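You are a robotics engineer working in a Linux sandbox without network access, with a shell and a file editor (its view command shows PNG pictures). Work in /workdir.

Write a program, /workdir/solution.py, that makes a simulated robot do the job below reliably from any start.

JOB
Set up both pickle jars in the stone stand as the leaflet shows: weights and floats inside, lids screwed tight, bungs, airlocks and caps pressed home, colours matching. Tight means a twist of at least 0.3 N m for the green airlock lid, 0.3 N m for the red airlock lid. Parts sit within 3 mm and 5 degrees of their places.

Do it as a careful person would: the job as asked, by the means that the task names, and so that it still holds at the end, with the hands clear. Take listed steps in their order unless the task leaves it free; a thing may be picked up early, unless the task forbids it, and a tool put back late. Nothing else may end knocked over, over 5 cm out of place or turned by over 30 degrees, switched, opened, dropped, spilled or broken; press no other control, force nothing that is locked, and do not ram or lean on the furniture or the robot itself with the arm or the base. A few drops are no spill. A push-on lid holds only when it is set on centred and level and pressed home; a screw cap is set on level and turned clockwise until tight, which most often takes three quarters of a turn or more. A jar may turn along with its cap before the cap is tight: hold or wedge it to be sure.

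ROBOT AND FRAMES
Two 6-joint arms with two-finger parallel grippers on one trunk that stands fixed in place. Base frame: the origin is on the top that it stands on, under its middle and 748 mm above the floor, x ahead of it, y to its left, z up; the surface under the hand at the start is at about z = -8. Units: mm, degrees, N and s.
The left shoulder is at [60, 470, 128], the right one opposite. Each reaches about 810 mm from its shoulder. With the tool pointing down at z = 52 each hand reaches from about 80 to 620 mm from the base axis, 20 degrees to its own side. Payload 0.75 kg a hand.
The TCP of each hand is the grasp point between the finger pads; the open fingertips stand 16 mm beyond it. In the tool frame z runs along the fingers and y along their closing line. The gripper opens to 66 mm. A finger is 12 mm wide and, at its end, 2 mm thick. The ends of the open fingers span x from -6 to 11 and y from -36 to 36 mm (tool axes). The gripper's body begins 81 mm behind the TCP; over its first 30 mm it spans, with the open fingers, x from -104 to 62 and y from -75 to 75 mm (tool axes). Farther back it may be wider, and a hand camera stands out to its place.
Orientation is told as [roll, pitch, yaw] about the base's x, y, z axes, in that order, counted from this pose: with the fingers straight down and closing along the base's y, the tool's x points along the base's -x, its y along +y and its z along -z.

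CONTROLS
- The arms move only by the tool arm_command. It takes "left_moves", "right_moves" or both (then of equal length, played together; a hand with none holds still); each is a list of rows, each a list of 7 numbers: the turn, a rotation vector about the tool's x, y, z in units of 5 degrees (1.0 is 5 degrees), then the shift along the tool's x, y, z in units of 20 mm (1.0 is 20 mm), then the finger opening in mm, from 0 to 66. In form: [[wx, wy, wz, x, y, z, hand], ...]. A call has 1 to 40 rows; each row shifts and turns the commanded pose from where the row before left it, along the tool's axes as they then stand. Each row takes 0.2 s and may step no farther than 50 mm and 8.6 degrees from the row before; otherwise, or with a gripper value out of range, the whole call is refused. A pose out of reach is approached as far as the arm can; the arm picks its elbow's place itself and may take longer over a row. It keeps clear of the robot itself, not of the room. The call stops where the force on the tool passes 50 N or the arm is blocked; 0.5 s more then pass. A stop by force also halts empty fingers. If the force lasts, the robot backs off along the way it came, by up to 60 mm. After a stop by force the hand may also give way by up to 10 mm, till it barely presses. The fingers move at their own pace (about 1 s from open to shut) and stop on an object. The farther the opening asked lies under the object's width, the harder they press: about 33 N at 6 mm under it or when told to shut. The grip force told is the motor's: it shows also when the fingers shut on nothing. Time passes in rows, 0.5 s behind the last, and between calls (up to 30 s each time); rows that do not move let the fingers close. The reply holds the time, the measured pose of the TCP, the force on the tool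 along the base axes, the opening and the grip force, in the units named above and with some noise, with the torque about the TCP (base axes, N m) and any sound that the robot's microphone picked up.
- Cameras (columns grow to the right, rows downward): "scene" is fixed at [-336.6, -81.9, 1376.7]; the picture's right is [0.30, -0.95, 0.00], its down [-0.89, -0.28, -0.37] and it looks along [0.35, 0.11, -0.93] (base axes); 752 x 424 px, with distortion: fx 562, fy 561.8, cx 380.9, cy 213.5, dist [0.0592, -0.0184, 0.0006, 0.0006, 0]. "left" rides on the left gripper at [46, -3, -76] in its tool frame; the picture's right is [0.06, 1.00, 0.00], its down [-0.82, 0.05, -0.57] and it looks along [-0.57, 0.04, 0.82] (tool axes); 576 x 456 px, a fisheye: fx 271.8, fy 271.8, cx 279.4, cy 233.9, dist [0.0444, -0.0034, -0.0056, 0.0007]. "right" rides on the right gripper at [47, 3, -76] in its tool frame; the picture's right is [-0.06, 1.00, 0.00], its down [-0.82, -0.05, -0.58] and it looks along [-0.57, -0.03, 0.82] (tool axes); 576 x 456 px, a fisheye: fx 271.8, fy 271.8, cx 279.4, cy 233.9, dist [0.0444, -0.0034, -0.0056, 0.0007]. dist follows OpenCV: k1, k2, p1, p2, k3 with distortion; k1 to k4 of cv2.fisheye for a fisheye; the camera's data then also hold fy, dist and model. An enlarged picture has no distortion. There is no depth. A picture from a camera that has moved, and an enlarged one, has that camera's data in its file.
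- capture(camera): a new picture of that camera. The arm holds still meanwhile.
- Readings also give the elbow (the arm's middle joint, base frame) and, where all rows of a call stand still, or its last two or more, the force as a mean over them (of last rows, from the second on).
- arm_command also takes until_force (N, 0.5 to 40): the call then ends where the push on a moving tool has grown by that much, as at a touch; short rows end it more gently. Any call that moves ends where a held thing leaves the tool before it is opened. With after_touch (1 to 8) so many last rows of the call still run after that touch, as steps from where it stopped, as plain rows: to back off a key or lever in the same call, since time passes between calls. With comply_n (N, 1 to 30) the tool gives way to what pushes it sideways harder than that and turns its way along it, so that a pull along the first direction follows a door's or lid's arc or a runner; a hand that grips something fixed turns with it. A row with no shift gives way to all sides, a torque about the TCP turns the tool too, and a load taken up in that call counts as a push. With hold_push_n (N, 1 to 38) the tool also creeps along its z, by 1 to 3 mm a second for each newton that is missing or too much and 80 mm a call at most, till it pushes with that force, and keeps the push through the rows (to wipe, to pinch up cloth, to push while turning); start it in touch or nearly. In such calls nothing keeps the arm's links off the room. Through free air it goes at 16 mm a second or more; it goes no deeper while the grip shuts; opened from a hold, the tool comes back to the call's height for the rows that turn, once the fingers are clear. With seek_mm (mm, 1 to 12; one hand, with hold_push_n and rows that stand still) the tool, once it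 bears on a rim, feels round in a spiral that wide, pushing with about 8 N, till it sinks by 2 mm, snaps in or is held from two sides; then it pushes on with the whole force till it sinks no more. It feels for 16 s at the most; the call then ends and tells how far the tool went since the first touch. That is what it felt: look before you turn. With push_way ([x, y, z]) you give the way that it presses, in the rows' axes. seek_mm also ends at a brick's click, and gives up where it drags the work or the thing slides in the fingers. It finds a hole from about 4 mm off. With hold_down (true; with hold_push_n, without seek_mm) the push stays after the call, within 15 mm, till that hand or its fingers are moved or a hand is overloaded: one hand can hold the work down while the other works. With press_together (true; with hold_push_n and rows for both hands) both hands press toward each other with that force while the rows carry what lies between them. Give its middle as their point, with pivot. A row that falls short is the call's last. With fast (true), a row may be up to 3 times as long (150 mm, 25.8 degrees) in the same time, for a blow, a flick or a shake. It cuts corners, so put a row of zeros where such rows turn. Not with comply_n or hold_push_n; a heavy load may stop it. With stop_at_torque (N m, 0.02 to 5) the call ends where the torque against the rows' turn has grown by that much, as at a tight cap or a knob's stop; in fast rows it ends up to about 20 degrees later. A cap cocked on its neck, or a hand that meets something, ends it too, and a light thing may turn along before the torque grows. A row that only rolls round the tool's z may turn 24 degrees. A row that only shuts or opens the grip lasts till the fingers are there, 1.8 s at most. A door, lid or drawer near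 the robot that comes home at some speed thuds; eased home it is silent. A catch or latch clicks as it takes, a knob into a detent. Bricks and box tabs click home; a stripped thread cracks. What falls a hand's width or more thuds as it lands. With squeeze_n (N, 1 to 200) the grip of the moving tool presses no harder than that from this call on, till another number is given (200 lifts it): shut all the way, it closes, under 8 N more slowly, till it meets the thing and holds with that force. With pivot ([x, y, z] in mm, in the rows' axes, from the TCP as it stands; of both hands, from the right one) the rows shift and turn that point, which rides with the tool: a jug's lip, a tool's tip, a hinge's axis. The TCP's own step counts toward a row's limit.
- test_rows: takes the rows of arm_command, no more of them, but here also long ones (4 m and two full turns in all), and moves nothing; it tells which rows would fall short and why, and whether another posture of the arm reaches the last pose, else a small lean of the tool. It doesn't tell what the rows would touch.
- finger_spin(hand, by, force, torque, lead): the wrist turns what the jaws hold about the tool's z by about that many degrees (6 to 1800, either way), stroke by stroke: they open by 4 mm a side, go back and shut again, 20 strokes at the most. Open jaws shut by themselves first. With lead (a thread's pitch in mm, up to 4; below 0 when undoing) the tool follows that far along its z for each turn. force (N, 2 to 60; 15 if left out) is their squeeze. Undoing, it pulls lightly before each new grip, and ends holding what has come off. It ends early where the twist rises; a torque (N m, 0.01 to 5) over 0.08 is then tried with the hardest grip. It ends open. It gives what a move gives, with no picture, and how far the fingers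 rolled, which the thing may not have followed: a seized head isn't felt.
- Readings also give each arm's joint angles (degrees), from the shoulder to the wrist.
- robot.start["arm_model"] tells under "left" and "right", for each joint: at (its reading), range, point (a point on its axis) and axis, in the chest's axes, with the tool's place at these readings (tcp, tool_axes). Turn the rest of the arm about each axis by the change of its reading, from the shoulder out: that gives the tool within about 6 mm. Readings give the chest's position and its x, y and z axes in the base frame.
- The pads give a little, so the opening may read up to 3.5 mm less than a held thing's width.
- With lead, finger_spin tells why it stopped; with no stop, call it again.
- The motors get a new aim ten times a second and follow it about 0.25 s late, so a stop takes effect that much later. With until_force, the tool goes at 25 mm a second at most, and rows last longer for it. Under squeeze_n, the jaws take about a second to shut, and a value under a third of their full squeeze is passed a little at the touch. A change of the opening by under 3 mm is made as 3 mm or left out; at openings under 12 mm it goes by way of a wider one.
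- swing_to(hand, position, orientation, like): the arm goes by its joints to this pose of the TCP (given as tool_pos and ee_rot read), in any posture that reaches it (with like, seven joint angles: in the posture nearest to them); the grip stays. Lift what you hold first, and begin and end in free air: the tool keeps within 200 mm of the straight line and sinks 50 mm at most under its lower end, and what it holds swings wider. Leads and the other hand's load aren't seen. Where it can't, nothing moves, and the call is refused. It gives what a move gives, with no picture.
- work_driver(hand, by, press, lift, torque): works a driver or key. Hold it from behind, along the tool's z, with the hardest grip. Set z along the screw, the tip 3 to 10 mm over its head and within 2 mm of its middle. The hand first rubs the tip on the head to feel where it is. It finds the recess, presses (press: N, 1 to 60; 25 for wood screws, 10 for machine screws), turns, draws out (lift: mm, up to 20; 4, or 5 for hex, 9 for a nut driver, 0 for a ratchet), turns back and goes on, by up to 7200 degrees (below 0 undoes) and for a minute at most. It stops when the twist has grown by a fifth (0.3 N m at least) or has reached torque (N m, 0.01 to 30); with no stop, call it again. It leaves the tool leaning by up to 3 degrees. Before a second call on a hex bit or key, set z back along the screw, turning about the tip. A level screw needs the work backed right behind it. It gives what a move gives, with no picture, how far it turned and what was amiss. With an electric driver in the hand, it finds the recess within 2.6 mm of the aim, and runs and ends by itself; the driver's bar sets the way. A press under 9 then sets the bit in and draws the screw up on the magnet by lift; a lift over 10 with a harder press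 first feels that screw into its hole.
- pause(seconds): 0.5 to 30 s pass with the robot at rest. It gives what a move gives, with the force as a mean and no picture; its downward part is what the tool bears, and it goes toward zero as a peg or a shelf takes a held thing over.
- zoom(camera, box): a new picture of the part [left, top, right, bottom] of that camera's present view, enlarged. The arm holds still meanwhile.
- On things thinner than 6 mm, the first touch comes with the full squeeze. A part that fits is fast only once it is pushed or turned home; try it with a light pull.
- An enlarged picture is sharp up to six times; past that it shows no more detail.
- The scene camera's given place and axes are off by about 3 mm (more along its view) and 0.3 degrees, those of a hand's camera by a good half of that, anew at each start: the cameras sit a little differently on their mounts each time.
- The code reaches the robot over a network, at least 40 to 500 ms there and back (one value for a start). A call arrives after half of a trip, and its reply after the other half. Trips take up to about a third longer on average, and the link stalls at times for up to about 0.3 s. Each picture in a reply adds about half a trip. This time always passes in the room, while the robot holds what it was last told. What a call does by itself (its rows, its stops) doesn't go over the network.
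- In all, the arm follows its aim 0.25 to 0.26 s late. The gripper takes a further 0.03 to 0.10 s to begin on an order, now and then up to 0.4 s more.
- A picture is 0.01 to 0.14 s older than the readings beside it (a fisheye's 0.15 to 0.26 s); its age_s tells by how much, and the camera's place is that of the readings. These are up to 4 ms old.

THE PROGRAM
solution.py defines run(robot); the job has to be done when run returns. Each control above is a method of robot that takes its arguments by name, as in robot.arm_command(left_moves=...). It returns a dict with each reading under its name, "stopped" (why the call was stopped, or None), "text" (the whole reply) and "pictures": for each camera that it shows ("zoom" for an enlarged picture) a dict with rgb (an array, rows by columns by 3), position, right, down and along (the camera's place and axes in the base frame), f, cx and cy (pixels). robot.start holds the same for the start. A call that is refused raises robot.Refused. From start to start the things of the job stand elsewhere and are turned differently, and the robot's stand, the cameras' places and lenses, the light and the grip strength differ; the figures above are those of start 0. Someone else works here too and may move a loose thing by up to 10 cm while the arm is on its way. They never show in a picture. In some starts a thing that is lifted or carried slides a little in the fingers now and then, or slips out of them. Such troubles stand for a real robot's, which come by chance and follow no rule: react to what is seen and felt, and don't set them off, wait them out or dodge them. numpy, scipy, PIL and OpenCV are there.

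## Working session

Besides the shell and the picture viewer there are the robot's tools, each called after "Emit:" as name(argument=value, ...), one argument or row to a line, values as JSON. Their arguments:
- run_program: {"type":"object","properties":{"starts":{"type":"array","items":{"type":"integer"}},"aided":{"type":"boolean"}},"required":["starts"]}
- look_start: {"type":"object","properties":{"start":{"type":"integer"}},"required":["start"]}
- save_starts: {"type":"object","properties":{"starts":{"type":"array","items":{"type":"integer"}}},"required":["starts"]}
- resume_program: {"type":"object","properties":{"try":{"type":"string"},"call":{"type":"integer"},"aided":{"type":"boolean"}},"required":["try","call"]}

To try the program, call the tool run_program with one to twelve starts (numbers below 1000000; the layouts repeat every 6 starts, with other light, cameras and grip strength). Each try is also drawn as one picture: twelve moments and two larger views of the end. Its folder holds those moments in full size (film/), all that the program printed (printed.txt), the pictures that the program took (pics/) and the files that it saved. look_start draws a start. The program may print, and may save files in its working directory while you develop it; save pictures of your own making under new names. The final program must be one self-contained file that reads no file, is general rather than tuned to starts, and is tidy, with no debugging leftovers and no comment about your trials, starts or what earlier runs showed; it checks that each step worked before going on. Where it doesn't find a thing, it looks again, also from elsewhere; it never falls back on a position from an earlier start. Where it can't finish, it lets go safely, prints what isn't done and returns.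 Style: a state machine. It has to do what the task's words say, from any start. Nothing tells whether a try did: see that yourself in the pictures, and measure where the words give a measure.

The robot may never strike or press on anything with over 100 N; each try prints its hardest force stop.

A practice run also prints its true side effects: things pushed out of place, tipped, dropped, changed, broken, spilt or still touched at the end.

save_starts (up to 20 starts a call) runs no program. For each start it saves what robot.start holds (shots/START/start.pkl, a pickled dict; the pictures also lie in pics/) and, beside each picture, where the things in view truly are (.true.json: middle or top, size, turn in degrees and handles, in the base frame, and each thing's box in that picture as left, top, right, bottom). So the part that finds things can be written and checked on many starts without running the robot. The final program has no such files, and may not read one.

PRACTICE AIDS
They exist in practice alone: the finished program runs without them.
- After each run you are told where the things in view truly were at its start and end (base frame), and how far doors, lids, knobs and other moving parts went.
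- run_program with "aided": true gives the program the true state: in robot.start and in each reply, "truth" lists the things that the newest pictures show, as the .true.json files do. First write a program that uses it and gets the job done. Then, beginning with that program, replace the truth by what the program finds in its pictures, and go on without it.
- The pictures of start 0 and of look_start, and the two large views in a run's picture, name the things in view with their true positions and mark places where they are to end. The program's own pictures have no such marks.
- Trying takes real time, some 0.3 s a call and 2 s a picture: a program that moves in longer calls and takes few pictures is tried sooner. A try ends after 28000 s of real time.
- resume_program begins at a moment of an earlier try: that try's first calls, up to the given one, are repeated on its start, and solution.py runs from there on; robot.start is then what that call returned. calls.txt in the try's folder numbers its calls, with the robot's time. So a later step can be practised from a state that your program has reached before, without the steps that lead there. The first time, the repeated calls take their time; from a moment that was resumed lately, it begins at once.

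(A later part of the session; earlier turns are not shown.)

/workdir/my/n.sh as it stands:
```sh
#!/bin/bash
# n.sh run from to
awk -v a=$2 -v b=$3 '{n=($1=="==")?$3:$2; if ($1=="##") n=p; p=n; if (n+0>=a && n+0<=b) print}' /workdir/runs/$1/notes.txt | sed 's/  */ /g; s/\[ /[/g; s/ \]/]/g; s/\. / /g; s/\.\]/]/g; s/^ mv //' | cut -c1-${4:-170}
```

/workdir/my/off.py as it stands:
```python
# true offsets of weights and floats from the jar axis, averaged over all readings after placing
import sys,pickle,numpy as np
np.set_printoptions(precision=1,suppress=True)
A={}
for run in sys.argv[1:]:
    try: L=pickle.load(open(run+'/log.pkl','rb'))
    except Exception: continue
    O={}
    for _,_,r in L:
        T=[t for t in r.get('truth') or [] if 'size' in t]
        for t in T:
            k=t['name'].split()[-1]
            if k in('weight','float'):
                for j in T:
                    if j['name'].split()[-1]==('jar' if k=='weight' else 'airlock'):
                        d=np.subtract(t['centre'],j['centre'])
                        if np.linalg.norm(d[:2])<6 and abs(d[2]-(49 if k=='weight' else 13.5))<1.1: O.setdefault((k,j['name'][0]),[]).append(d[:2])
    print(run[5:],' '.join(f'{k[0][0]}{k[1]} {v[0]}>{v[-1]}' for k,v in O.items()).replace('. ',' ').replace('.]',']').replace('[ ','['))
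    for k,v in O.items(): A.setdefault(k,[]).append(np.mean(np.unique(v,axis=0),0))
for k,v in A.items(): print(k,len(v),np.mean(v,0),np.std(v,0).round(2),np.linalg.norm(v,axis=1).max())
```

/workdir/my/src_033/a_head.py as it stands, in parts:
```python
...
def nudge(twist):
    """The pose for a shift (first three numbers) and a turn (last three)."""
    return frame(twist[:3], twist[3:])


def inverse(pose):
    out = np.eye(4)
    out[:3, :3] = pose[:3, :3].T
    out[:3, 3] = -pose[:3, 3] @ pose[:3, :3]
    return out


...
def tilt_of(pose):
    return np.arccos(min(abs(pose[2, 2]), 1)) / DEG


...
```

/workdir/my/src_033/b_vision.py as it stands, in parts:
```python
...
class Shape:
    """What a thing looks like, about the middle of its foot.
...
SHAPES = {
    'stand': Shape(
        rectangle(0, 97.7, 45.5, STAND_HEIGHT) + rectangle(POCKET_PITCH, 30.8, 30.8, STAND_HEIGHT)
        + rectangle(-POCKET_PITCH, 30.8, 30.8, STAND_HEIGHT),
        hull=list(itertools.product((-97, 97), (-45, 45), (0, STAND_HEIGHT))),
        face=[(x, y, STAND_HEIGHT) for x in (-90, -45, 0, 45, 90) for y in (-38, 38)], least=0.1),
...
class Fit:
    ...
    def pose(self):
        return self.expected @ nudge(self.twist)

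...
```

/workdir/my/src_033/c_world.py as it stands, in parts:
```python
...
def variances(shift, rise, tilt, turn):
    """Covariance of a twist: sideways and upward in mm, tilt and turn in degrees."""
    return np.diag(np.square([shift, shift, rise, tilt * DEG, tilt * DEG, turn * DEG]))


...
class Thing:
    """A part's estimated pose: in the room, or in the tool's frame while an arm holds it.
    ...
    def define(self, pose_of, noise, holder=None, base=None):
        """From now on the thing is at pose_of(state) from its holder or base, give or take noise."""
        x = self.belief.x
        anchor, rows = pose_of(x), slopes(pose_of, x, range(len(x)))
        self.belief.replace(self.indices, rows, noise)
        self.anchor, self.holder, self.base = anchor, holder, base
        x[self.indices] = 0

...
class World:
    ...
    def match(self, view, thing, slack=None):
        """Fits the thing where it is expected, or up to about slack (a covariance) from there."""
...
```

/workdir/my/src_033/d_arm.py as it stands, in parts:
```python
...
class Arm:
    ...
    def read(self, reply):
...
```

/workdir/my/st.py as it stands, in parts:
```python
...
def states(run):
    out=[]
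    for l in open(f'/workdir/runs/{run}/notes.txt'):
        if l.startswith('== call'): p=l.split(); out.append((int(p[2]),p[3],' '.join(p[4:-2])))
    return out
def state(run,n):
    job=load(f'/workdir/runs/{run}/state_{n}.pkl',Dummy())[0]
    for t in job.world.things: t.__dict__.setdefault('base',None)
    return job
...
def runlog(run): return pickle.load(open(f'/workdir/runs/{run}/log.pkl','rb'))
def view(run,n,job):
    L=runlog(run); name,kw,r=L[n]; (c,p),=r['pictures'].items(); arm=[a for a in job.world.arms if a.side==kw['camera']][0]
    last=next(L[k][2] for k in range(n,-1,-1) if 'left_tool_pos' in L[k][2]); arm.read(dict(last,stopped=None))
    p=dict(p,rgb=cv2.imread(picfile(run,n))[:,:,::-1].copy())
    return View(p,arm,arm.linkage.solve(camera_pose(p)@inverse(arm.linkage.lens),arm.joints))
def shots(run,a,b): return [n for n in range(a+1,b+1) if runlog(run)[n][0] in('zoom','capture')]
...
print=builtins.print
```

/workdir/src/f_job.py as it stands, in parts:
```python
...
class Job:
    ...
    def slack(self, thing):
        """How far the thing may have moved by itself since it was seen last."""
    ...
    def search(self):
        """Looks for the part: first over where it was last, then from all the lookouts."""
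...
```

Emit:
run_program(
  starts=[55,57,59,60,61,62,63,64,65,66,67,68],
  aided=true,
)

```text
start 55: the program ran to its end; ended at 1129 s after 598 calls; force stops 0; side effects: none; picture: runs/033_start55/film.png
truly, at the start (base frame, mm): jar stand middle [158.0, -9.0, 13.0], turned -68.0 degrees; green tomato jar middle [217.0, 181.0, 72.0], turned -87.0 degrees; pickle weight middle [215.0, 291.0, 19.0], turned -87.0 degrees; airlock float middle [24.0, 228.0, 23.0], turned -87.0 degrees; red pepper jar middle [281.0, -193.0, 72.0], turned -86.0 degrees; pickle weight middle [293.0, -302.0, 19.0], turned -86.0 degrees; airlock float middle [95.0, -263.0, 23.0], turned -86.0 degrees; green airlock lid middle [122.0, 175.0, 17.0], turned -87.0 degrees; green bung middle [42.0, 166.0, 16.0], turned -87.0 degrees; green airlock middle [125.0, 291.0, 44.0], turned -87.0 degrees; green airlock cap middle [35.0, 291.0, 12.0], turned -87.0 degrees; red airlock lid middle [186.0, -199.0, 17.0], turned -86.0 degrees; red bung middle [106.0, -199.0, 16.0], turned -86.0 degrees; red airlock middle [203.0, -313.0, 44.0], turned -86.0 degrees; red airlock cap middle [114.0, -325.0, 12.0], turned -86.0 degrees; pickling leaflet middle [430.0, -45.0, 128.0], turned -84.0 degrees
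truly, at the end (base frame, mm): jar stand middle [158.0, -9.0, 13.0], turned -68.0 degrees; green tomato jar middle [138.0, 39.0, 74.0], turned -69.0 degrees; pickle weight middle [138.0, 38.0, 123.0], turned -123.0 degrees; red pepper jar middle [177.0, -57.0, 74.0], turned -69.0 degrees; pickle weight middle [177.0, -57.0, 123.0], turned -143.0 degrees; green airlock lid middle [138.0, 39.0, 137.0], turned 173.0 degrees; green bung middle [138.0, 39.0, 151.0], turned -63.0 degrees; green airlock middle [138.0, 39.0, 179.0], turned -82.0 degrees; green airlock cap middle [138.0, 39.0, 213.0], turned -78.0 degrees; red airlock lid middle [177.0, -57.0, 137.0], turned -148.0 degrees; red bung middle [177.0, -57.0, 151.0], turned -81.0 degrees; red airlock middle [177.0, -57.0, 179.0], turned -86.0 degrees; red airlock cap middle [177.0, -57.0, 213.0], turned -78.0 degrees; pepper board middle [194.0, -254.0, 11.0], turned -86.0 degrees; tomato board middle [124.0, 231.0, 11.0], turned -87.0 degrees; pickling leaflet middle [430.0, -45.0, 128.0], turned -84.0 degrees
Both jars are set up.

start 57: the program ran to its end; ended at 825 s after 553 calls; force stops 0; side effects: none; picture: runs/033_start57/film.png
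truly, at the start (base frame, mm): jar stand middle [223.0, -15.0, 11.0], turned -93.0 degrees; green tomato jar middle [262.0, 217.0, 70.0], turned -86.0 degrees; pickle weight middle [259.0, 327.0, 17.0], turned -86.0 degrees; airlock float middle [69.0, 261.0, 21.0], turned -86.0 degrees; red pepper jar middle [215.0, -189.0, 70.0], turned -88.0 degrees; pickle weight middle [224.0, -299.0, 17.0], turned -88.0 degrees; airlock float middle [28.0, -255.0, 21.0], turned -88.0 degrees; green airlock lid middle [168.0, 210.0, 15.0], turned -86.0 degrees; green bung middle [88.0, 199.0, 15.0], turned -86.0 degrees; green airlock middle [169.0, 325.0, 43.0], turned -86.0 degrees; green airlock cap middle [79.0, 325.0, 10.0], turned -86.0 degrees; red airlock lid middle [120.0, -193.0, 15.0], turned -88.0 degrees; red bung middle [40.0, -191.0, 15.0], turned -88.0 degrees; red airlock middle [135.0, -307.0, 43.0], turned -88.0 degrees; red airlock cap middle [45.0, -317.0, 10.0], turned -88.0 degrees; pickling leaflet middle [438.0, -36.0, 127.0], turned -101.0 degrees
truly, at the end (base frame, mm): jar stand middle [223.0, -15.0, 11.0], turned -93.0 degrees; green tomato jar middle [226.0, 37.0, 72.0], turned -95.0 degrees; red pepper jar middle [220.0, -67.0, 72.0], turned -95.0 degrees; pickle weight middle [220.0, -68.0, 121.0], turned -149.0 degrees; green airlock lid middle [226.0, 37.0, 136.0], turned -27.0 degrees; green bung middle [226.0, 37.0, 149.0], turned -91.0 degrees; green airlock middle [225.0, 37.0, 177.0], turned -84.0 degrees; green airlock cap middle [225.0, 37.0, 211.0], turned -89.0 degrees; red airlock lid middle [220.0, -67.0, 136.0], turned 61.0 degrees; red bung middle [220.0, -67.0, 149.0], turned -92.0 degrees; red airlock middle [220.0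, -67.0, 177.0], turned -91.0 degrees; red airlock cap middle [220.0, -67.0, 211.0], turned -84.0 degrees; tomato board middle [169.0, 265.0, 9.0], turned -86.0 degrees; pepper board middle [127.0, -248.0, 9.0], turned -88.0 degrees; checked towel middle [305.0, -599.0, 16.0], its own corners [[277.0, -590.0, -5.0], [402.0, -549.0, -5.0], [407.0, -639.0, -5.0], [156.0, -691.0, -5.0]], 23% lying open; pickling leaflet middle [438.0, -36.0, 127.0], turned -101.0 degrees
Both jars are set up.

start 59: the program ran to its end; ended at 928 s after 549 calls; force stops 0; side effects: none; picture: runs/033_start59/film.png
truly, at the start (base frame, mm): jar stand middle [130.0, -1.0, 11.0], turned -101.0 degrees; green tomato jar middle [227.0, 190.0, 70.0], turned -89.0 degrees; pickle weight middle [231.0, 300.0, 17.0], turned -89.0 degrees; airlock float middle [37.0, 245.0, 21.0], turned -89.0 degrees; red pepper jar middle [210.0, -191.0, 70.0], turned -100.0 degrees; pickle weight middle [197.0, -300.0, 17.0], turned -100.0 degrees; airlock float middle [13.0, -216.0, 21.0], turned -100.0 degrees; green airlock lid middle [133.0, 188.0, 15.0], turned -89.0 degrees; green bung middle [53.0, 182.0, 15.0], turned -89.0 degrees; green airlock middle [141.0, 304.0, 43.0], turned -89.0 degrees; green airlock cap middle [51.0, 308.0, 10.0], turned -89.0 degrees; red airlock lid middle [116.0, -175.0, 15.0], turned -100.0 degrees; red bung middle [38.0, -157.0, 15.0], turned -100.0 degrees; red airlock middle [107.0, -290.0, 43.0], turned -100.0 degrees; red airlock cap middle [17.0, -281.0, 10.0], turned -100.0 degrees; pickling leaflet middle [432.0, -45.0, 127.0], turned -94.0 degrees
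truly, at the end (base frame, mm): jar stand middle [130.0, -1.0, 11.0], turned -101.0 degrees; green tomato jar middle [140.0, 50.0, 72.0], turned -102.0 degrees; pickle weight middle [138.0, 50.0, 121.0], turned -127.0 degrees; red pepper jar middle [119.0, -52.0, 72.0], turned -103.0 degrees; pickle weight middle [120.0, -53.0, 121.0], turned -149.0 degrees; airlock float middle [119.0, -53.0, 191.0], turned -104.0 degrees; green airlock lid middle [140.0, 50.0, 135.0], turned -54.0 degrees; green bung middle [140.0, 50.0, 149.0], turned -127.0 degrees; green airlock middle [140.0, 50.0, 177.0], turned -84.0 degrees; green airlock cap middle [140.0, 50.0, 211.0], turned -93.0 degrees; red airlock lid middle [119.0, -52.0, 135.0], turned -110.0 degrees; red bung middle [119.0, -52.0, 149.0], turned 126.0 degrees; red airlock middle [119.0, -52.0, 177.0], turned -102.0 degrees; red airlock cap middle [119.0, -52.0, 211.0], turned -103.0 degrees; tomato board middle [137.0, 244.0, 9.0], turned -89.0 degrees; pepper board middle [112.0, -232.0, 9.0], turned -99.0 degrees
Both jars are set up.

start 60: the program ran to its end; ended at 880 s after 528 calls; force stops 0; side effects: none; picture: runs/033_start60/film.png
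truly, at the start (base frame, mm): jar stand middle [149.0, 8.0, 9.0], turned -71.0 degrees; green tomato jar middle [254.0, 225.0, 68.0], turned -84.0 degrees; pickle weight middle [248.0, 335.0, 15.0], turned -84.0 degrees; airlock float middle [59.0, 264.0, 19.0], turned -84.0 degrees; red pepper jar middle [267.0, -188.0, 68.0], turned -94.0 degrees; pickle weight middle [264.0, -298.0, 15.0], turned -94.0 degrees; airlock float middle [74.0, -232.0, 19.0], turned -94.0 degrees; green airlock lid middle [159.0, 216.0, 13.0], turned -84.0 degrees; green bung middle [80.0, 203.0, 13.0], turned -84.0 degrees; green airlock middle [158.0, 331.0, 41.0], turned -84.0 degrees; green airlock cap middle [68.0, 328.0, 8.0], turned -84.0 degrees; red airlock lid middle [173.0, -181.0, 13.0], turned -94.0 degrees; red bung middle [93.0, -170.0, 13.0], turned -94.0 degrees; red airlock middle [174.0, -296.0, 41.0], turned -94.0 degrees; red airlock cap middle [84.0, -296.0, 8.0], turned -94.0 degrees; pickling leaflet middle [452.0, 32.0, 125.0], turned -86.0 degrees
truly, at the end (base frame, mm): jar stand middle [149.0, 8.0, 9.0], turned -71.0 degrees; green tomato jar middle [132.0, 57.0, 70.0], turned -73.0 degrees; pickle weight middle [133.0, 58.0, 119.0], turned -117.0 degrees; red pepper jar middle [166.0, -42.0, 70.0], turned -71.0 degrees; pickle weight middle [166.0, -43.0, 119.0], turned -57.0 degrees; airlock float middle [168.0, -40.0, 190.0], turned -95.0 degrees; green airlock lid middle [132.0, 57.0, 134.0], turned -149.0 degrees; green bung middle [132.0, 57.0, 147.0], turned -86.0 degrees; green airlock middle [132.0, 57.0, 176.0], turned -87.0 degrees; green airlock cap middle [132.0, 57.0, 209.0], turned -87.0 degrees; red airlock lid middle [166.0, -42.0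, 134.0], turned -145.0 degrees; red bung middle [166.0, -42.0, 149.0], turned -80.0 degrees; red airlock middle [166.0, -42.0, 177.0], turned -100.0 degrees; red airlock cap middle [166.0, -42.0, 211.0], turned -102.0 degrees; tomato board middle [159.0, 271.0, 7.0], turned -84.0 degrees; pepper board middle [174.0, -236.0, 7.0], turned -94.0 degrees
Both jars are set up.

start 61: the program ran to its end; ended at 949 s after 541 calls; force stops 0; side effects: none; picture: runs/033_start61/film.png
truly, at the start (base frame, mm): jar stand middle [158.0, -9.0, 13.0], turned -68.0 degrees; green tomato jar middle [217.0, 181.0, 72.0], turned -87.0 degrees; pickle weight middle [215.0, 291.0, 19.0], turned -87.0 degrees; airlock float middle [24.0, 228.0, 23.0], turned -87.0 degrees; red pepper jar middle [281.0, -193.0, 72.0], turned -86.0 degrees; pickle weight middle [293.0, -302.0, 19.0], turned -86.0 degrees; airlock float middle [95.0, -263.0, 23.0], turned -86.0 degrees; green airlock lid middle [122.0, 175.0, 17.0], turned -87.0 degrees; green bung middle [42.0, 166.0, 16.0], turned -87.0 degrees; green airlock middle [125.0, 291.0, 44.0], turned -87.0 degrees; green airlock cap middle [35.0, 291.0, 12.0], turned -87.0 degrees; red airlock lid middle [186.0, -199.0, 17.0], turned -86.0 degrees; red bung middle [106.0, -199.0, 16.0], turned -86.0 degrees; red airlock middle [203.0, -313.0, 44.0], turned -86.0 degrees; red airlock cap middle [114.0, -325.0, 12.0], turned -86.0 degrees; pickling leaflet middle [430.0, -45.0, 128.0], turned -84.0 degrees
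truly, at the end (base frame, mm): jar stand middle [158.0, -9.0, 13.0], turned -68.0 degrees; green tomato jar middle [139.0, 39.0, 74.0], turned -69.0 degrees; pickle weight middle [139.0, 39.0, 123.0], turned -124.0 degrees; red pepper jar middle [177.0, -58.0, 74.0], turned -70.0 degrees; pickle weight middle [176.0, -58.0, 123.0], turned -145.0 degrees; airlock float middle [178.0, -58.0, 193.0], turned -84.0 degrees; green airlock lid middle [139.0, 39.0, 137.0], turned 174.0 degrees; green bung middle [139.0, 39.0, 151.0], turned -63.0 degrees; green airlock middle [139.0, 39.0, 179.0], turned -85.0 degrees; green airlock cap middle [139.0, 39.0, 213.0], turned -86.0 degrees; red airlock lid middle [177.0, -58.0, 137.0], turned -150.0 degrees; red bung middle [177.0, -58.0, 151.0], turned -74.0 degrees; red airlock middle [177.0, -58.0, 179.0], turned -85.0 degrees; red airlock cap middle [177.0, -58.0, 213.0], turned -78.0 degrees; pepper board middle [194.0, -254.0, 11.0], turned -86.0 degrees; tomato board middle [123.0, 232.0, 11.0], turned -87.0 degrees
Both jars are set up.

start 62: the program ran to its end; ended at 1087 s after 607 calls; force stops 0; side effects: none; picture: runs/033_start62/film.png
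truly, at the start (base frame, mm): jar stand middle [164.0, 13.0, 10.0], turned -69.0 degrees; green tomato jar middle [236.0, 210.0, 69.0], turned -91.0 degrees; pickle weight middle [243.0, 320.0, 16.0], turned -91.0 degrees; airlock float middle [47.0, 270.0, 20.0], turned -91.0 degrees; red pepper jar middle [211.0, -168.0, 69.0], turned -94.0 degrees; pickle weight middle [208.0, -278.0, 16.0], turned -94.0 degrees; airlock float middle [17.0, -211.0, 20.0], turned -94.0 degrees; green airlock lid middle [141.0, 211.0, 14.0], turned -91.0 degrees; green bung middle [61.0, 207.0, 14.0], turned -91.0 degrees; green airlock middle [153.0, 326.0, 42.0], turned -91.0 degrees; green airlock cap middle [63.0, 333.0, 9.0], turned -91.0 degrees; red airlock lid middle [117.0, -160.0, 14.0], turned -94.0 degrees; red bung middle [37.0, -149.0, 14.0], turned -94.0 degrees; red airlock middle [118.0, -276.0, 42.0], turned -94.0 degrees; red airlock cap middle [27.0, -275.0, 9.0], turned -94.0 degrees; checked towel middle [288.0, -589.0, 15.0], its own corners [[260.0, -579.0, -6.0], [386.0, -541.0, -6.0], [389.0, -631.0, -6.0], [138.0, -678.0, -6.0]], 23% lying open
truly, at the end (base frame, mm): jar stand middle [164.0, 13.0, 10.0], turned -69.0 degrees; green tomato jar middle [145.0, 61.0, 71.0], turned -70.0 degrees; pickle weight middle [147.0, 60.0, 120.0], turned -136.0 degrees; red pepper jar middle [183.0, -36.0, 71.0], turned -70.0 degrees; pickle weight middle [182.0, -37.0, 120.0], turned -56.0 degrees; airlock float middle [182.0, -37.0, 190.0], turned -96.0 degrees; green airlock lid middle [145.0, 61.0, 134.0], turned -34.0 degrees; green bung middle [145.0, 61.0, 148.0], turned -109.0 degrees; green airlock middle [145.0, 61.0, 176.0], turned -93.0 degrees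; green airlock cap middle [145.0, 61.0, 210.0], turned -100.0 degrees; red airlock lid middle [183.0, -36.0, 134.0], turned 65.0 degrees; red bung middle [183.0, -36.0, 148.0], turned -103.0 degrees; red airlock middle [183.0, -36.0, 176.0], turned -97.0 degrees; red airlock cap middle [183.0, -36.0, 210.0], turned -93.0 degrees; tomato board middle [147.0, 266.0, 8.0], turned -91.0 degrees; pepper board middle [116.0, -216.0, 8.0], turned -95.0 degrees
Both jars are set up.

start 63: the program ran to its end; ended at 899 s after 554 calls; force stops 0; side effects: none; picture: runs/033_start63/film.png
truly, at the start (base frame, mm): jar stand middle [223.0, -15.0, 11.0], turned -93.0 degrees; green tomato jar middle [262.0, 217.0, 70.0], turned -86.0 degrees; pickle weight middle [259.0, 327.0, 17.0], turned -86.0 degrees; airlock float middle [69.0, 261.0, 21.0], turned -86.0 degrees; red pepper jar middle [215.0, -189.0, 70.0], turned -88.0 degrees; pickle weight middle [224.0, -299.0, 17.0], turned -88.0 degrees; airlock float middle [27.0, -255.0, 21.0], turned -88.0 degrees; green airlock lid middle [168.0, 210.0, 15.0], turned -86.0 degrees; green bung middle [88.0, 199.0, 15.0], turned -86.0 degrees; green airlock middle [169.0, 325.0, 43.0], turned -86.0 degrees; green airlock cap middle [79.0, 325.0, 10.0], turned -86.0 degrees; red airlock lid middle [120.0, -193.0, 15.0], turned -88.0 degrees; red bung middle [40.0, -191.0, 15.0], turned -88.0 degrees; red airlock middle [135.0, -307.0, 43.0], turned -88.0 degrees; red airlock cap middle [45.0, -317.0, 10.0], turned -88.0 degrees; pickling leaflet middle [438.0, -36.0, 127.0], turned -101.0 degrees
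truly, at the end (base frame, mm): jar stand middle [223.0, -15.0, 11.0], turned -93.0 degrees; green tomato jar middle [226.0, 36.0, 72.0], turned -95.0 degrees; red pepper jar middle [219.0, -68.0, 72.0], turned -94.0 degrees; pickle weight middle [219.0, -68.0, 121.0], turned -147.0 degrees; green airlock lid middle [226.0, 36.0, 136.0], turned -26.0 degrees; green airlock middle [226.0, 36.0, 177.0], turned -87.0 degrees; green airlock cap middle [226.0, 36.0, 211.0], turned -89.0 degrees; red airlock lid middle [219.0, -68.0, 136.0], turned 61.0 degrees; red bung middle [219.0, -68.0, 149.0], turned -93.0 degrees; red airlock middle [219.0, -68.0, 177.0], turned -90.0 degrees; red airlock cap middle [219.0, -68.0, 211.0], turned -90.0 degrees; tomato board middle [169.0, 265.0, 9.0], turned -86.0 degrees; pepper board middle [127.0, -249.0, 9.0], turned -88.0 degrees; checked towel middle [304.0, -599.0, 16.0], its own corners [[277.0, -590.0, -5.0], [401.0, -549.0, -5.0], [406.0, -639.0, -5.0], [156.0, -691.0, -5.0]], 23% lying open; pickling leaflet middle [438.0, -36.0, 127.0], turned -101.0 degrees
Both jars are set up.

start 64: the program ran to its end; ended at 961 s after 556 calls; force stops 0; side effects: none; picture: runs/033_start64/film.png
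truly, at the start (base frame, mm): jar stand middle [168.0, -22.0, 13.0], turned -82.0 degrees; green tomato jar middle [194.0, 178.0, 72.0], turned -85.0 degrees; pickle weight middle [190.0, 288.0, 19.0], turned -85.0 degrees; airlock float middle [0.0, 220.0, 23.0], turned -85.0 degrees; red pepper jar middle [192.0, -202.0, 72.0], turned -92.0 degrees; pickle weight middle [193.0, -312.0, 19.0], turned -92.0 degrees; airlock float middle [0.0, -254.0, 23.0], turned -92.0 degrees; green airlock lid middle [99.0, 170.0, 17.0], turned -85.0 degrees; green bung middle [20.0, 158.0, 16.0], turned -85.0 degrees; green airlock middle [100.0, 285.0, 44.0], turned -85.0 degrees; green airlock cap middle [9.0, 284.0, 12.0], turned -85.0 degrees; red airlock lid middle [97.0, -199.0, 17.0], turned -92.0 degrees; red bung middle [17.0, -191.0, 16.0], turned -92.0 degrees; red airlock middle [103.0, -314.0, 44.0], turned -92.0 degrees; red airlock cap middle [13.0, -317.0, 12.0], turned -92.0 degrees; pickling leaflet middle [381.0, -1.0, 129.0], turned -91.0 degrees
truly, at the end (base frame, mm): jar stand middle [168.0, -21.0, 13.0], turned -84.0 degrees; green tomato jar middle [162.0, 31.0, 74.0], turned -85.0 degrees; red pepper jar middle [173.0, -73.0, 74.0], turned -86.0 degrees; pickle weight middle [173.0, -73.0, 123.0], turned -61.0 degrees; green airlock lid middle [162.0, 31.0, 137.0], turned -147.0 degrees; green bung middle [162.0, 31.0, 151.0], turned -95.0 degrees; green airlock middle [162.0, 31.0, 179.0], turned -91.0 degrees; green airlock cap middle [162.0, 31.0, 213.0], turned -89.0 degrees; red airlock lid middle [173.0, -73.0, 137.0], turned 68.0 degrees; red bung middle [173.0, -73.0, 151.0], turned -94.0 degrees; red airlock middle [173.0, -73.0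, 179.0], turned -97.0 degrees; red airlock cap middle [173.0, -73.0, 213.0], turned -85.0 degrees; pepper board middle [100.0, -255.0, 11.0], turned -92.0 degrees; tomato board middle [100.0, 226.0, 11.0], turned -85.0 degrees; checked towel middle [325.0, -611.0, 18.0], its own corners [[297.0, -605.0, -3.0], [416.0, -550.0, -3.0], [431.0, -639.0, -3.0], [188.0, -719.0, -3.0]], 23% lying open; pickling leaflet middle [381.0, -1.0, 129.0], turned -91.0 degrees
Both jars are set up.

start 65: the program ran to its end; ended at 1039 s after 551 calls; force stops 0; side effects: none; picture: runs/033_start65/film.png
truly, at the start (base frame, mm): jar stand middle [130.0, -1.0, 11.0], turned -101.0 degrees; green tomato jar middle [227.0, 190.0, 70.0], turned -89.0 degrees; pickle weight middle [231.0, 300.0, 17.0], turned -89.0 degrees; airlock float middle [37.0, 245.0, 21.0], turned -89.0 degrees; red pepper jar middle [210.0, -191.0, 70.0], turned -100.0 degrees; pickle weight middle [197.0, -300.0, 17.0], turned -100.0 degrees; airlock float middle [13.0, -216.0, 21.0], turned -100.0 degrees; green airlock lid middle [133.0, 188.0, 15.0], turned -89.0 degrees; green bung middle [53.0, 182.0, 15.0], turned -89.0 degrees; green airlock middle [141.0, 304.0, 43.0], turned -89.0 degrees; green airlock cap middle [51.0, 308.0, 10.0], turned -89.0 degrees; red airlock lid middle [116.0, -175.0, 15.0], turned -100.0 degrees; red bung middle [38.0, -157.0, 15.0], turned -100.0 degrees; red airlock middle [107.0, -290.0, 43.0], turned -100.0 degrees; red airlock cap middle [17.0, -281.0, 10.0], turned -100.0 degrees; pickling leaflet middle [432.0, -45.0, 127.0], turned -94.0 degrees
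truly, at the end (base frame, mm): jar stand middle [130.0, -2.0, 11.0], turned -102.0 degrees; green tomato jar middle [140.0, 50.0, 72.0], turned -102.0 degrees; pickle weight middle [139.0, 50.0, 121.0], turned -127.0 degrees; red pepper jar middle [120.0, -52.0, 72.0], turned -102.0 degrees; pickle weight middle [121.0, -51.0, 121.0], turned -147.0 degrees; airlock float middle [121.0, -53.0, 191.0], turned -103.0 degrees; green airlock lid middle [140.0, 50.0, 135.0], turned -30.0 degrees; green bung middle [140.0, 50.0, 149.0], turned -127.0 degrees; green airlock middle [140.0, 50.0, 177.0], turned -91.0 degrees; green airlock cap middle [140.0, 50.0, 211.0], turned -91.0 degrees; red airlock lid middle [120.0, -52.0, 135.0], turned -110.0 degrees; red bung middle [120.0, -52.0, 149.0], turned 126.0 degrees; red airlock middle [120.0, -52.0, 177.0], turned -102.0 degrees; red airlock cap middle [120.0, -52.0, 211.0], turned -102.0 degrees; tomato board middle [137.0, 244.0, 9.0], turned -89.0 degrees; pepper board middle [112.0, -231.0, 9.0], turned -99.0 degrees
Both jars are set up.

start 66: the program ran to its end; ended at 817 s after 535 calls; force stops 0; side effects: none; picture: runs/033_start66/film.png
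truly, at the start (base frame, mm): jar stand middle [149.0, 8.0, 9.0], turned -71.0 degrees; green tomato jar middle [254.0, 225.0, 68.0], turned -84.0 degrees; pickle weight middle [248.0, 335.0, 15.0], turned -84.0 degrees; airlock float middle [59.0, 264.0, 19.0], turned -84.0 degrees; red pepper jar middle [267.0, -188.0, 68.0], turned -94.0 degrees; pickle weight middle [264.0, -298.0, 15.0], turned -94.0 degrees; airlock float middle [74.0, -232.0, 19.0], turned -94.0 degrees; green airlock lid middle [159.0, 216.0, 13.0], turned -84.0 degrees; green bung middle [80.0, 203.0, 13.0], turned -84.0 degrees; green airlock middle [158.0, 331.0, 41.0], turned -84.0 degrees; green airlock cap middle [68.0, 329.0, 8.0], turned -84.0 degrees; red airlock lid middle [173.0, -181.0, 13.0], turned -94.0 degrees; red bung middle [93.0, -170.0, 13.0], turned -94.0 degrees; red airlock middle [174.0, -296.0, 41.0], turned -94.0 degrees; red airlock cap middle [84.0, -296.0, 8.0], turned -94.0 degrees; pickling leaflet middle [452.0, 32.0, 125.0], turned -86.0 degrees
truly, at the end (base frame, mm): jar stand middle [149.0, 8.0, 9.0], turned -71.0 degrees; green tomato jar middle [132.0, 57.0, 70.0], turned -72.0 degrees; pickle weight middle [132.0, 59.0, 119.0], turned -127.0 degrees; red pepper jar middle [166.0, -42.0, 70.0], turned -73.0 degrees; pickle weight middle [165.0, -42.0, 119.0], turned -147.0 degrees; green airlock lid middle [132.0, 57.0, 134.0], turned -155.0 degrees; green bung middle [132.0, 57.0, 147.0], turned -88.0 degrees; green airlock middle [132.0, 57.0, 176.0], turned -86.0 degrees; green airlock cap middle [132.0, 57.0, 209.0], turned -85.0 degrees; red airlock lid middle [166.0, -42.0, 134.0], turned -136.0 degrees; red bung middle [166.0, -42.0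, 148.0], turned -75.0 degrees; red airlock middle [166.0, -42.0, 176.0], turned -96.0 degrees; red airlock cap middle [166.0, -42.0, 209.0], turned -96.0 degrees; tomato board middle [159.0, 272.0, 7.0], turned -84.0 degrees; pepper board middle [173.0, -237.0, 7.0], turned -94.0 degrees; checked towel middle [348.0, -580.0, 15.0], its own corners [[319.0, -572.0, -7.0], [441.0, -523.0, -7.0], [452.0, -613.0, -7.0], [206.0, -682.0, -6.0]], 23% lying open
Both jars are set up.

start 67: the program ran to its end; ended at 871 s after 548 calls; force stops 0; side effects: none; picture: runs/033_start67/film.png
truly, at the start (base frame, mm): jar stand middle [158.0, -9.0, 13.0], turned -68.0 degrees; green tomato jar middle [217.0, 181.0, 72.0], turned -87.0 degrees; pickle weight middle [215.0, 291.0, 19.0], turned -87.0 degrees; airlock float middle [24.0, 228.0, 23.0], turned -87.0 degrees; red pepper jar middle [281.0, -193.0, 72.0], turned -86.0 degrees; pickle weight middle [293.0, -302.0, 19.0], turned -86.0 degrees; airlock float middle [95.0, -263.0, 23.0], turned -86.0 degrees; green airlock lid middle [122.0, 175.0, 17.0], turned -87.0 degrees; green bung middle [42.0, 166.0, 16.0], turned -87.0 degrees; green airlock middle [125.0, 291.0, 44.0], turned -87.0 degrees; green airlock cap middle [35.0, 291.0, 12.0], turned -87.0 degrees; red airlock lid middle [186.0, -199.0, 17.0], turned -86.0 degrees; red bung middle [106.0, -199.0, 16.0], turned -86.0 degrees; red airlock middle [203.0, -313.0, 44.0], turned -86.0 degrees; red airlock cap middle [114.0, -325.0, 12.0], turned -86.0 degrees; pickling leaflet middle [430.0, -45.0, 128.0], turned -84.0 degrees
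truly, at the end (base frame, mm): jar stand middle [157.0, -9.0, 13.0], turned -69.0 degrees; green tomato jar middle [138.0, 40.0, 74.0], turned -69.0 degrees; pickle weight middle [137.0, 40.0, 123.0], turned -123.0 degrees; red pepper jar middle [176.0, -58.0, 74.0], turned -70.0 degrees; pickle weight middle [177.0, -58.0, 123.0], turned -144.0 degrees; airlock float middle [176.0, -57.0, 193.0], turned -84.0 degrees; green airlock lid middle [138.0, 40.0, 137.0], turned 173.0 degrees; green bung middle [138.0, 40.0, 151.0], turned -64.0 degrees; green airlock middle [138.0, 40.0, 179.0], turned -84.0 degrees; green airlock cap middle [138.0, 40.0, 213.0], turned -85.0 degrees; red airlock lid middle [176.0, -58.0, 137.0], turned -147.0 degrees; red bung middle [176.0, -58.0, 151.0], turned -75.0 degrees; red airlock middle [176.0, -58.0, 179.0], turned -84.0 degrees; red airlock cap middle [176.0, -58.0, 213.0], turned -85.0 degrees; pepper board middle [194.0, -254.0, 11.0], turned -86.0 degrees; tomato board middle [123.0, 232.0, 11.0], turned -87.0 degrees
Both jars are set up.

start 68: the program ran to its end; ended at 1059 s after 651 calls; force stops 0; side effects: none; picture: runs/033_start68/film.png
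truly, at the start (base frame, mm): jar stand middle [164.0, 13.0, 10.0], turned -69.0 degrees; green tomato jar middle [236.0, 210.0, 69.0], turned -91.0 degrees; pickle weight middle [242.0, 320.0, 16.0], turned -91.0 degrees; airlock float middle [47.0, 270.0, 20.0], turned -91.0 degrees; red pepper jar middle [211.0, -168.0, 69.0], turned -94.0 degrees; pickle weight middle [208.0, -278.0, 16.0], turned -94.0 degrees; airlock float middle [17.0, -211.0, 20.0], turned -94.0 degrees; green airlock lid middle [141.0, 211.0, 14.0], turned -91.0 degrees; green bung middle [61.0, 207.0, 14.0], turned -91.0 degrees; green airlock middle [153.0, 326.0, 42.0], turned -91.0 degrees; green airlock cap middle [63.0, 333.0, 9.0], turned -91.0 degrees; red airlock lid middle [117.0, -160.0, 14.0], turned -94.0 degrees; red bung middle [37.0, -149.0, 14.0], turned -94.0 degrees; red airlock middle [118.0, -276.0, 42.0], turned -94.0 degrees; red airlock cap middle [28.0, -275.0, 9.0], turned -94.0 degrees; pickling leaflet middle [412.0, 0.0, 126.0], turned -99.0 degrees
truly, at the end (base frame, mm): jar stand middle [164.0, 12.0, 10.0], turned -69.0 degrees; green tomato jar middle [145.0, 61.0, 71.0], turned -68.0 degrees; pickle weight middle [145.0, 60.0, 120.0], turned -135.0 degrees; red pepper jar middle [182.0, -36.0, 71.0], turned -69.0 degrees; pickle weight middle [182.0, -35.0, 120.0], turned -55.0 degrees; airlock float middle [182.0, -36.0, 190.0], turned -94.0 degrees; green airlock lid middle [145.0, 61.0, 134.0], turned -33.0 degrees; green bung middle [145.0, 61.0, 148.0], turned -130.0 degrees; green airlock middle [145.0, 61.0, 176.0], turned -96.0 degrees; green airlock cap middle [145.0, 61.0, 210.0], turned -100.0 degrees; red airlock lid middle [182.0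, -36.0, 135.0], turned 40.0 degrees; red bung middle [182.0, -36.0, 148.0], turned -86.0 degrees; red airlock middle [182.0, -36.0, 176.0], turned -99.0 degrees; red airlock cap middle [182.0, -36.0, 210.0], turned -93.0 degrees; tomato board middle [147.0, 266.0, 8.0], turned -91.0 degrees; pepper board middle [117.0, -216.0, 8.0], turned -94.0 degrees
Both jars are set up.
```

```bash
cd /workdir; python3 my/sum.py runs/033_start* | cut -c5-420; python3 my/off.py runs/033_start* | cut -c5-150; for r in 55 68 60; do grep -n "^!!\|tamp" runs/033_start$r/notes.txt | cut -c1-80; done
```

```text
start55 {'snap': 6} Fmax 42 tamptamptamp truth ok | turned 544 twist 0.38; turned 548 twist 0.48; red bung [0.1 0.1 2. ] t0.2 ; red float [-0.3 1.7 0.2] t0.1  |  | setbacks []
start57 {'snap': 6} Fmax 30  truth ok | turned 543 twist 0.57; turned 547 twist 0.56; green float [ 0.7 -1.7 0.1] t0.1  | 234 jar:N lid:T 0.76/0.98 s0.4 | setbacks []
start59 {'snap': 6} Fmax 32  truth ok | green jar [-0.1 0.1 1.8] t0.6 ; turned 568 twist 0.41; turned 548 twist 0.42; red airlock [-0.5 -0.1 1.7] t0.2  |  | setbacks []
start60 {'snap': 6, 'pop': 1} Fmax 36  TRUTH-BAD floatR [168.0, -40.0, 190.0] t0; bungR [166.0, -42.0, 149.0] t0; airlockR [166.0, -42.0, 177.0] t0; capR [166.0, -42.0, 211.0] t0 | turned 552 twist 0.42; turned 550 twist 0.55; red bung [-0. -0.1 2.2] t0.0  |  | setbacks []
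start61 {'snap': 6} Fmax 31  truth ok | turned 544 twist 0.58; turned 547 twist 0.68 |  | setbacks []
start62 {'snap': 6} Fmax 31  truth ok | green jar [-0.4 1.  1.7] t0.4 ; turned 549 twist 0.55; turned 549 twist 0.41; green float [ 0.6 -1.6 0.5] t0.5  |  | setbacks ['41 green jar: the hand was stopped on its way']
start63 {'snap': 6} Fmax 34  truth ok | red jar [ 0. -0.6 1.7] t0.3 ; turned 544 twist 0.57; red lid [ 0.6 -0.1 1.7] t0.7 turned 546 twist 0.42  |  | setbacks []
start64 {'snap': 6} Fmax 30  truth ok | turned 545 twist 0.64; turned 550 twist 0.61 | 137 lid:F 0.08/1.00 s0.7 c0.0; 160 jar:N lid:T 0.78/0.96 s2.0; 165 jar:N lid:T 0.78/0.96 s0.6 | setbacks ['137 green lid: it is not where it was', '332 red bung: it did not go in']
start65 {'snap': 6} Fmax 32  truth ok | green jar [ 0.1 -0.1 1.7] t0.7 ; turned 544 twist 0.61; turned 547 twist 0.43; red float [-1.5 -1.2 0.6] t0.5  |  | setbacks []
start66 {'snap': 6} Fmax 29  truth ok | turned 545 twist 0.63; turned 552 twist 0.40 |  | setbacks []
start67 {'snap': 6} Fmax 30  truth ok | turned 544 twist 0.56; turned 545 twist 0.68 |  | setbacks []
start68 {'snap': 6} Fmax 44 tamptamptamptamp truth ok | turned 553 twist 0.47; turned 558 twist 0.38; green bung [0.1 0.2 1.8] t0.1 ; red bung [-0.1 0.2 1.8] t0.2 ; green float [-1.3 1.  0.3] t0.1  |  | setbacks ['292 green bung: it did not go in', '357 red bung: it did not go in']
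start55 wg [0 -1]>[0 -1] wr [0 0]>[0 0] fg [1 0]>[1 0] fr [-1  0]>[-2 -1]
start57 wg [1 0]>[0 0] wr [0 -1]>[0 -1] fg [2 0]>[2 0] fr [0 0]>[0 0]
start59 wg [1 1]>[-2  0] wr [1 0]>[1 -1] fg [1 0]>[1 0] fr [0 -1]>[0 -1]
start60 wg [1 0]>[1 1] wr [0 0]>[0 -1] fg [0 1]>[1 0] fr [1 0]>[2 2]
start61 wg [1 0]>[0 0] wr [0 0]>[-1  0] fg [0 2]>[0 1] fr [1 -1]>[1 0]
start62 wg [0 -1]>[2 -1] wr [-1 -2]>[-1 -1] fg [1 1]>[1 1] fr [-1  0]>[-1 -1]
start63 wg [1 0]>[0 1] wr [0 0]>[0 0] fg [0 0]>[0 0] fr [0 -1]>[-1  0]
start64 wg [0 0]>[0 0] wr [0 0]>[0 0] fg [0 0]>[0 0] fr [1 1]>[1 0]
start65 wg [0 0]>[-1  0] wr [1 0]>[1 1] fg [0 -1]>[0 0] fr [1 -1]>[1 -1]
start66 wg [0 0]>[0 2] wr [-1  0]>[-1  0] fg [0 -1]>[0 0] fr [-1  1]>[-1  0]
start67 wg [-1  1]>[-1  0] wr [0 0]>[1 0] fg [-1  0]>[-1  0] fr [0 1]>[0 1]
start68 wg [0 -1]>[0 -1] wr [0 2]>[0 1] fg [0 -1]>[0 -2] fr [0 0]>[0 0]
ight', 'g') 12 [-0.  -0.1] [0.6 0.6] 1.8439088914585773
ight', 'r') 12 [ 0.  -0.1] [0.5 0.6] 1.4
oat', 'g') 12 [0.3 0.1] [0.7 0.7] 1.5811388300841898
oat', 'r') 12 [-0.  -0.1] [0.9 0.7] 2.3048861143232218
398:== call 346 tamp red bung t 693.7
620:== call 528 tamp green cap t 1005.9
685:== call 583 tamp red cap t 1100.9
705:!! Both jars are set up.
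329:!! green bung: it did not go in
361:== call 316 tamp green bung t 580.1
408:!! red bung: it did not go in
447:== call 388 tamp red bung t 681.0
510:== call 441 tamp green airlock t 756.5
574:== call 495 tamp red airlock t 834.9
753:!! Both jars are set up.
630:!! Both jars are set up.
```

```bash
cd /workdir; n=$(grep -n "pop" runs/033_start60/notes.txt | cut -d: -f1); sed -n "$((n-18)),$((n+8))p" runs/033_start60/notes.txt | sed 's/  */ /g; s/\[ /[/g; s/ \]/]/g; s/\. / /g; s/\.\]/]/g; s/^ mv //' | cut -c1-130; echo; my/n.sh 033_start68 279 293 130; my/n.sh 033_start64 322 333 130
```

```text
 look 323 lid:T 0.85/1.00 s0.5 bung:T 0.87/0.79 s0.5
324 r 4 sock [0.6 0.6 33.2] tilt 0.2 yaw 88 F [2 10 3] T 0.00 op 24.3 [167 -42 166 -76 2] 
 look 325 lid:T 0.77/0.70 s0.8 bung:T 0.83/0.86 s3.0
== call 325 insert red bung t 582.2
326 r 3 sock [0.2 0.6 25.4] tilt 0.1 yaw 89 F [2 10 3] T 0.04 op 24.4 [167 -41 157 -76 0] 
327 r 2 sock [0.2 0.4 17.4] tilt 1.0 yaw 89 F [-1 0 5] T -0.01 op 24.4 [167 -41 149 -76 1] 
328 r 2 sock [0.4 0.5 17] tilt 0.2 yaw 89 F [2 10 6] T 0.02 op 24.4 [167 -41 149 -76 1] 
329 r 1 sock [0.4 0.6 16.3] tilt 0.5 yaw 89 F [0 2 12] T 0.01 op 24.4 [167 -41 149 -77 0] 
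 look 330 lid:T 0.65/0.50 s0.8 bung:T 0.97/0.86 s3.2
== call 330 fasten red bung t 589.0
== call 330 press red bung t 589.0
331 r 0 sock [-0 0.4 17] tilt 0.2 yaw 89 F [-2 -3 9] T -0.04 op 23.8 [167 -41 148 -77 0] 
332 r 2 sock [-0.2 0.4 16.9] tilt 0.2 yaw 89 F [1 5 15] T -0.02 op 23.8 [167 -41 148 -76 0] 
333 r 1 sock [-0.2 0.3 16.7] tilt 0.2 yaw 89 F [2 7 23] T 0.02 op 23.8 [167 -41 148 -76 0] 
334 r 1 sock [-0.3 0.1 16.7] tilt 0.2 yaw 89 F [0 2 23] T -0.01 op 23.8 [166 -41 148 -77 0] 
335 r 2 sock [-0.3 -0.2 16.2] tilt 0.1 yaw 89 F [1 4 25] T -0.02 op 23.8 [166 -42 148 -77 0] 
336 r 1 sock [-0.7 -0.8 14.6] tilt 0.2 yaw 89 F [1 6 29] T -0.02 op 23.8 [166 -42 148 -78 1] 
337 r 2 sock [-0.7 -0.7 14.1] tilt 0.2 yaw 89 F [0 5 36] T 0.02 op 23.8 [166 -42 148 -78 0] snap 
338 r 2 sock [0.2 -0.5 14.9] tilt 0.1 yaw 89 F [-3 -8 4] T 0.02 op 23.7 [167 -42 149 -78 0] pop 
== call 338 release red bung t 600.9
339 r 0 [159.7 -42.1 163.2] yaw 89 F [-0 -4 5] T -0.01 op 36.4 [164 -42 149 -79 1] 
340 r 4 [159 -41 196.8] yaw 88 F [1 -1 -6] T 0.02 op 36.8 [167 -41 149 -78 0] 
== call 340 check red bung t 604.4
 look 341 stand:T 0.90/0.33 s1.2
 look 342 bung:T 0.96/1.00 s0.7
== call 342 next_part red bung t 604.4
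## placed red bung [-0 -0.1 2.2] tilt 0.0 setbacks 0

279 l 0 [64.1 207.8 30.2] yaw -68 F [0 1 0] T -0.02 op 20.6 [61 207 14 -93 0] 
280 l 4 [63.9 207.8 64.6] yaw -68 F [-1 -0 -6] T -0.02 op 18.1 [61 206 48 -101 5] 
 look 281 bung:T 0.45/0.83 s1.1
== call 281 bring green bung t 534.3
283 l 13 [145.9 40.5 206.4] yaw -90 F [-2 11 -5] T -0.06 op 18.1 [143 41 189 -123 1] 
 look 284 stand:T 0.96/0.19 s1.3
 look 285 lid:T 0.97/0.94 s0.5 bung:T 0.77/0.80 s1.4
286 l 3 sock [-0.2 0.1 33.5] tilt 0.4 yaw -92 F [1 -10 2] T 0.04 op 18.1 [144 64 173 -126 2] 
 look 287 lid:T 0.85/0.54 s1.3 bung:T 0.69/0.83 s1.2
== call 287 insert green bung t 542.5
288 l 4 sock [-0.4 0.1 25] tilt 0.1 yaw -94 F [1 -10 3] T -0.01 op 23.3 [145 63 162 -128 4] 
289 l 2 sock [1.1 0.2 17.5] tilt 1.0 yaw -94 F [-2 1 1] T 0.02 op 23.4 [147 63 155 -128 4] 
290 l 2 sock [0.2 -0.3 15.1] tilt 0.2 yaw -94 F [4 -10 2] T 0.00 op 23.4 [145 63 152 -128 5] 
 look 291 lid:T 0.79/0.49 s1.1 bung:T 0.21/0.67 s1.0
292 l 2 sock [0 1.6 31.1] tilt 2.2 yaw -94 F [0 0 -4] T -0.02 op 23.4 [145 63 163 -128 5] 
== call 292 recover green bung t 550.7
== call 292 bring green bung t 550.7
322 r 3 sock [0.6 1.4 34.6] tilt 0.1 yaw 86 F [1 7 1] T -0.02 op 18.7 [174 -74 176 -94 2] 
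 look 323 lid:T 0.86/0.67 s1.3 bung:T 0.84/0.81 s0.5
== call 323 insert red bung t 605.8
324 r 2 sock [-0.4 0.8 26.5] tilt 0.4 yaw 86 F [2 7 2] T 0.02 op 23.3 [173 -75 167 -94 2] 
325 r 2 sock [-0.4 0.8 26.5] tilt 0.4 yaw 86 F [2 9 3] T 0.01 op 23.3 [173 -75 167 -94 2] 
326 r 2 sock [-0.5 -1.1 26.8] tilt 0.4 yaw 86 F [2 10 2] T 0.01 op 23.3 [173 -77 168 -94 2] 
327 r 2 sock [0 -0.7 26.6] tilt 0.3 yaw 86 F [-2 -7 -3] T -0.01 op 23.3 [173 -76 167 -94 2] 
328 r 2 sock [-0.2 0.4 26.7] tilt 0.4 yaw 86 F [-2 -8 -3] T -0.01 op 23.3 [173 -75 167 -94 2] 
329 r 2 sock [-0.2 0.7 21.1] tilt 0.4 yaw 86 F [-1 1 3] T -0.03 op 23.3 [173 -75 162 -94 2] 
330 r 2 sock [-0 0.6 16.3] tilt 0.3 yaw 86 F [1 8 2] T 0.01 op 23.3 [173 -75 157 -94 2] 
 look 331 lid:T 0.83/0.54 s1.2 bung:T 0.22/0.85 s2.0
332 r 2 sock [-0.1 -2.6 32.9] tilt 0.4 yaw 86 F [-1 -1 -5] T 0.01 op 23.3 [173 -75 167 -94 2] 
== call 332 recover red bung t 620.3
== call 332 bring red bung t 620.3
```

```bash
cd /workdir; cat > /tmp/c.py <<'E'
exec(open('/workdir/my/st.py').read())
K=[0,0]
def shp(s):
    if s.kind=='bung' and s.holder:
        a=max(23.8-s.holder.opening,0)/K[0]; w=s.pose[1,:3]; S=SHAPES['bung']
        M=np.eye(3)+a*(np.diag([K[1],K[1],0])-(1+K[1])*np.outer(w,w))
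        return Shape([l@M for l in S.lines],tubes=S.tubes,face=S.face)
    return SHAPES[s.kind]
Thing.shape=property(shp)
O=[(30,.5),(30,.35),(35,.5),(35,.35),(35,.2),(42,.5),(42,.35)]
R=[]; H=set()
for run in sorted(os.listdir('runs')):
    if run[:3] not in('025','026','030','033'): continue
    S=states(run); txt=open(f'runs/{run}/notes.txt').read().split('\n'); L=runlog(run)
    H|={(n,str(r.get('heard'))) for n,_,r in L}
    for k,(n,st,part) in enumerate(S):
        if st=='pick' and part.endswith('bung') and S[k+1][1]=='bring':
            job=state(run,n); arm,part=job.arm,job.part; arm.read(dict(L[S[k+1][0]-2][2],stopped=None)); P=inverse(arm.pose)@part.pose; P[1,3]=0
            for m in shots(run,n,S[k+2][0])[:3:2]:
                    mv=[x for x in txt if x.startswith('    mv') and int(x.split()[1])<m][-1]
                    tt=float(re.search(r'op \S+ \[(.*?)\]',mv)[1].split()[-1])
                    v=view(run,m,job); row=[]
                    if arm.opening>22.5 and m%3: continue
                    part.define(lambda x:P,variances(1.2,1.2,1.5,1.5),arm)
                    for K[:] in O:
                        f=job.world.match(v,part,job.slack(part))[2]; Q=P@nudge(f.twist)
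                        row.append((arm.opening,f.support,f.twist[2],tilt_of(arm.pose@Q)-tt))
                    R.append(row)
R=np.array(R); print(H)
for lo,hi in[(15,19.5),(19.5,21.3),(21.3,22.5),(22.5,26)]:
    r=R[(R[:,0,0]>lo)&(R[:,0,0]<=hi)]; print(lo,hi,len(r)); print(' sup',r[:,:,1].mean(0),'\n dz',np.median(r[:,:,2],0),r[:,:,2].std(0),'\n tilt',abs(r[:,:,3]).mean(0))
E
python3 /tmp/c.py
```

```text
{('zoom', 'None'), ('swing_to', 'None'), ('arm_command', 'pop'), ('arm_command', 'snap'), ('test_rows', 'None'), ('capture', 'None'), ('arm_command', 'None'), ('start', 'None')}
15 19.5 14
 sup [0.84 0.9  0.89 0.82 0.69 0.66 0.66] 
 dz [-5.69 -4.28 -5.17 -3.74 -2.34 -4.89 -3.8 ] [1.25 0.83 0.87 0.71 1.2  0.82 1.92] 
 tilt [1.78 0.93 0.61 1.03 2.24 1.48 3.61]
19.5 21.3 38
 sup [0.88 0.88 0.85 0.84 0.83 0.79 0.78] 
 dz [-3.29 -2.31 -2.86 -2.12 -1.53 -2.71 -2.39] [0.93 0.88 0.9  1.25 1.76 1.71 1.97] 
 tilt [1.16 0.95 0.91 1.27 1.97 1.69 2.39]
21.3 22.5 23
 sup [0.87 0.85 0.84 0.81 0.75 0.76 0.74] 
 dz [-2.27 -1.76 -2.16 -1.89 -1.26 -2.54 -2.08] [0.56 0.71 0.68 0.88 0.76 0.78 0.89] 
 tilt [1.07 1.21 1.26 1.46 1.71 1.57 1.94]
22.5 26 32
 sup [0.85 0.86 0.86 0.86 0.87 0.87 0.86] 
 dz [-0.23 -0.17 -0.23 -0.18 -0.16 -0.23 -0.21] [1.03 1.   1.04 1.05 1.07 1.13 1.08] 
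 tilt [1.35 1.37 1.37 1.38 1.39 1.39 1.39]
```

```bash
cd /workdir; sed -i 's/K=\[0,0\]/K=[0,0,0]/; s/np.diag(\[K\[1\],K\[1\],0\])/np.diag([K[1],K[1],K[2]])/; s/^O=.*/O=[(30,.35,.35),(30,.25,.25),(26,.25,.25),(26,.25,0),(26,.15,0),(26,.15,.15),(23,.15,.15),(23,.05,0)]/; s/return Shape(\[l@M for l in S.lines\]/return Shape([(l-(0,0,9.5))@M+(0,0,9.5) for l in S.lines]/; s/if arm.opening>22.5 and m%3/if arm.opening>22.5/; s/,(22.5,26)\]/]/; s/print(H)//' /tmp/c.py; python3 /tmp/c.py
```

```text
15 19.5 14
 sup [0.89 0.91 0.82 0.86 0.89 0.86 0.8  0.83] 
 dz [-5.57 -3.77 -3.94 -2.95 -1.97 -2.57 -0.65 -0.45] [0.9  0.73 1.42 1.21 0.64 0.67 2.13 1.31] 
 tilt [0.68 0.7  1.55 1.85 0.93 0.72 2.42 1.48]
19.5 21.3 38
 sup [0.89 0.87 0.89 0.89 0.88 0.89 0.86 0.89] 
 dz [-2.98 -2.13 -2.51 -1.94 -1.14 -1.45 -1.66 -0.34] [0.8  1.02 0.83 0.75 0.77 0.71 0.88 0.66] 
 tilt [0.89 0.98 1.01 1.08 0.94 0.97 1.   1.09]
21.3 22.5 23
 sup [0.86 0.87 0.87 0.87 0.85 0.85 0.88 0.87] 
 dz [-2.21 -1.75 -1.65 -1.31 -0.95 -1.19 -1.1  -0.48] [0.6  0.88 0.5  0.57 0.85 0.83 0.44 0.84] 
 tilt [1.21 1.35 1.16 1.11 1.27 1.31 1.13 1.25]
```

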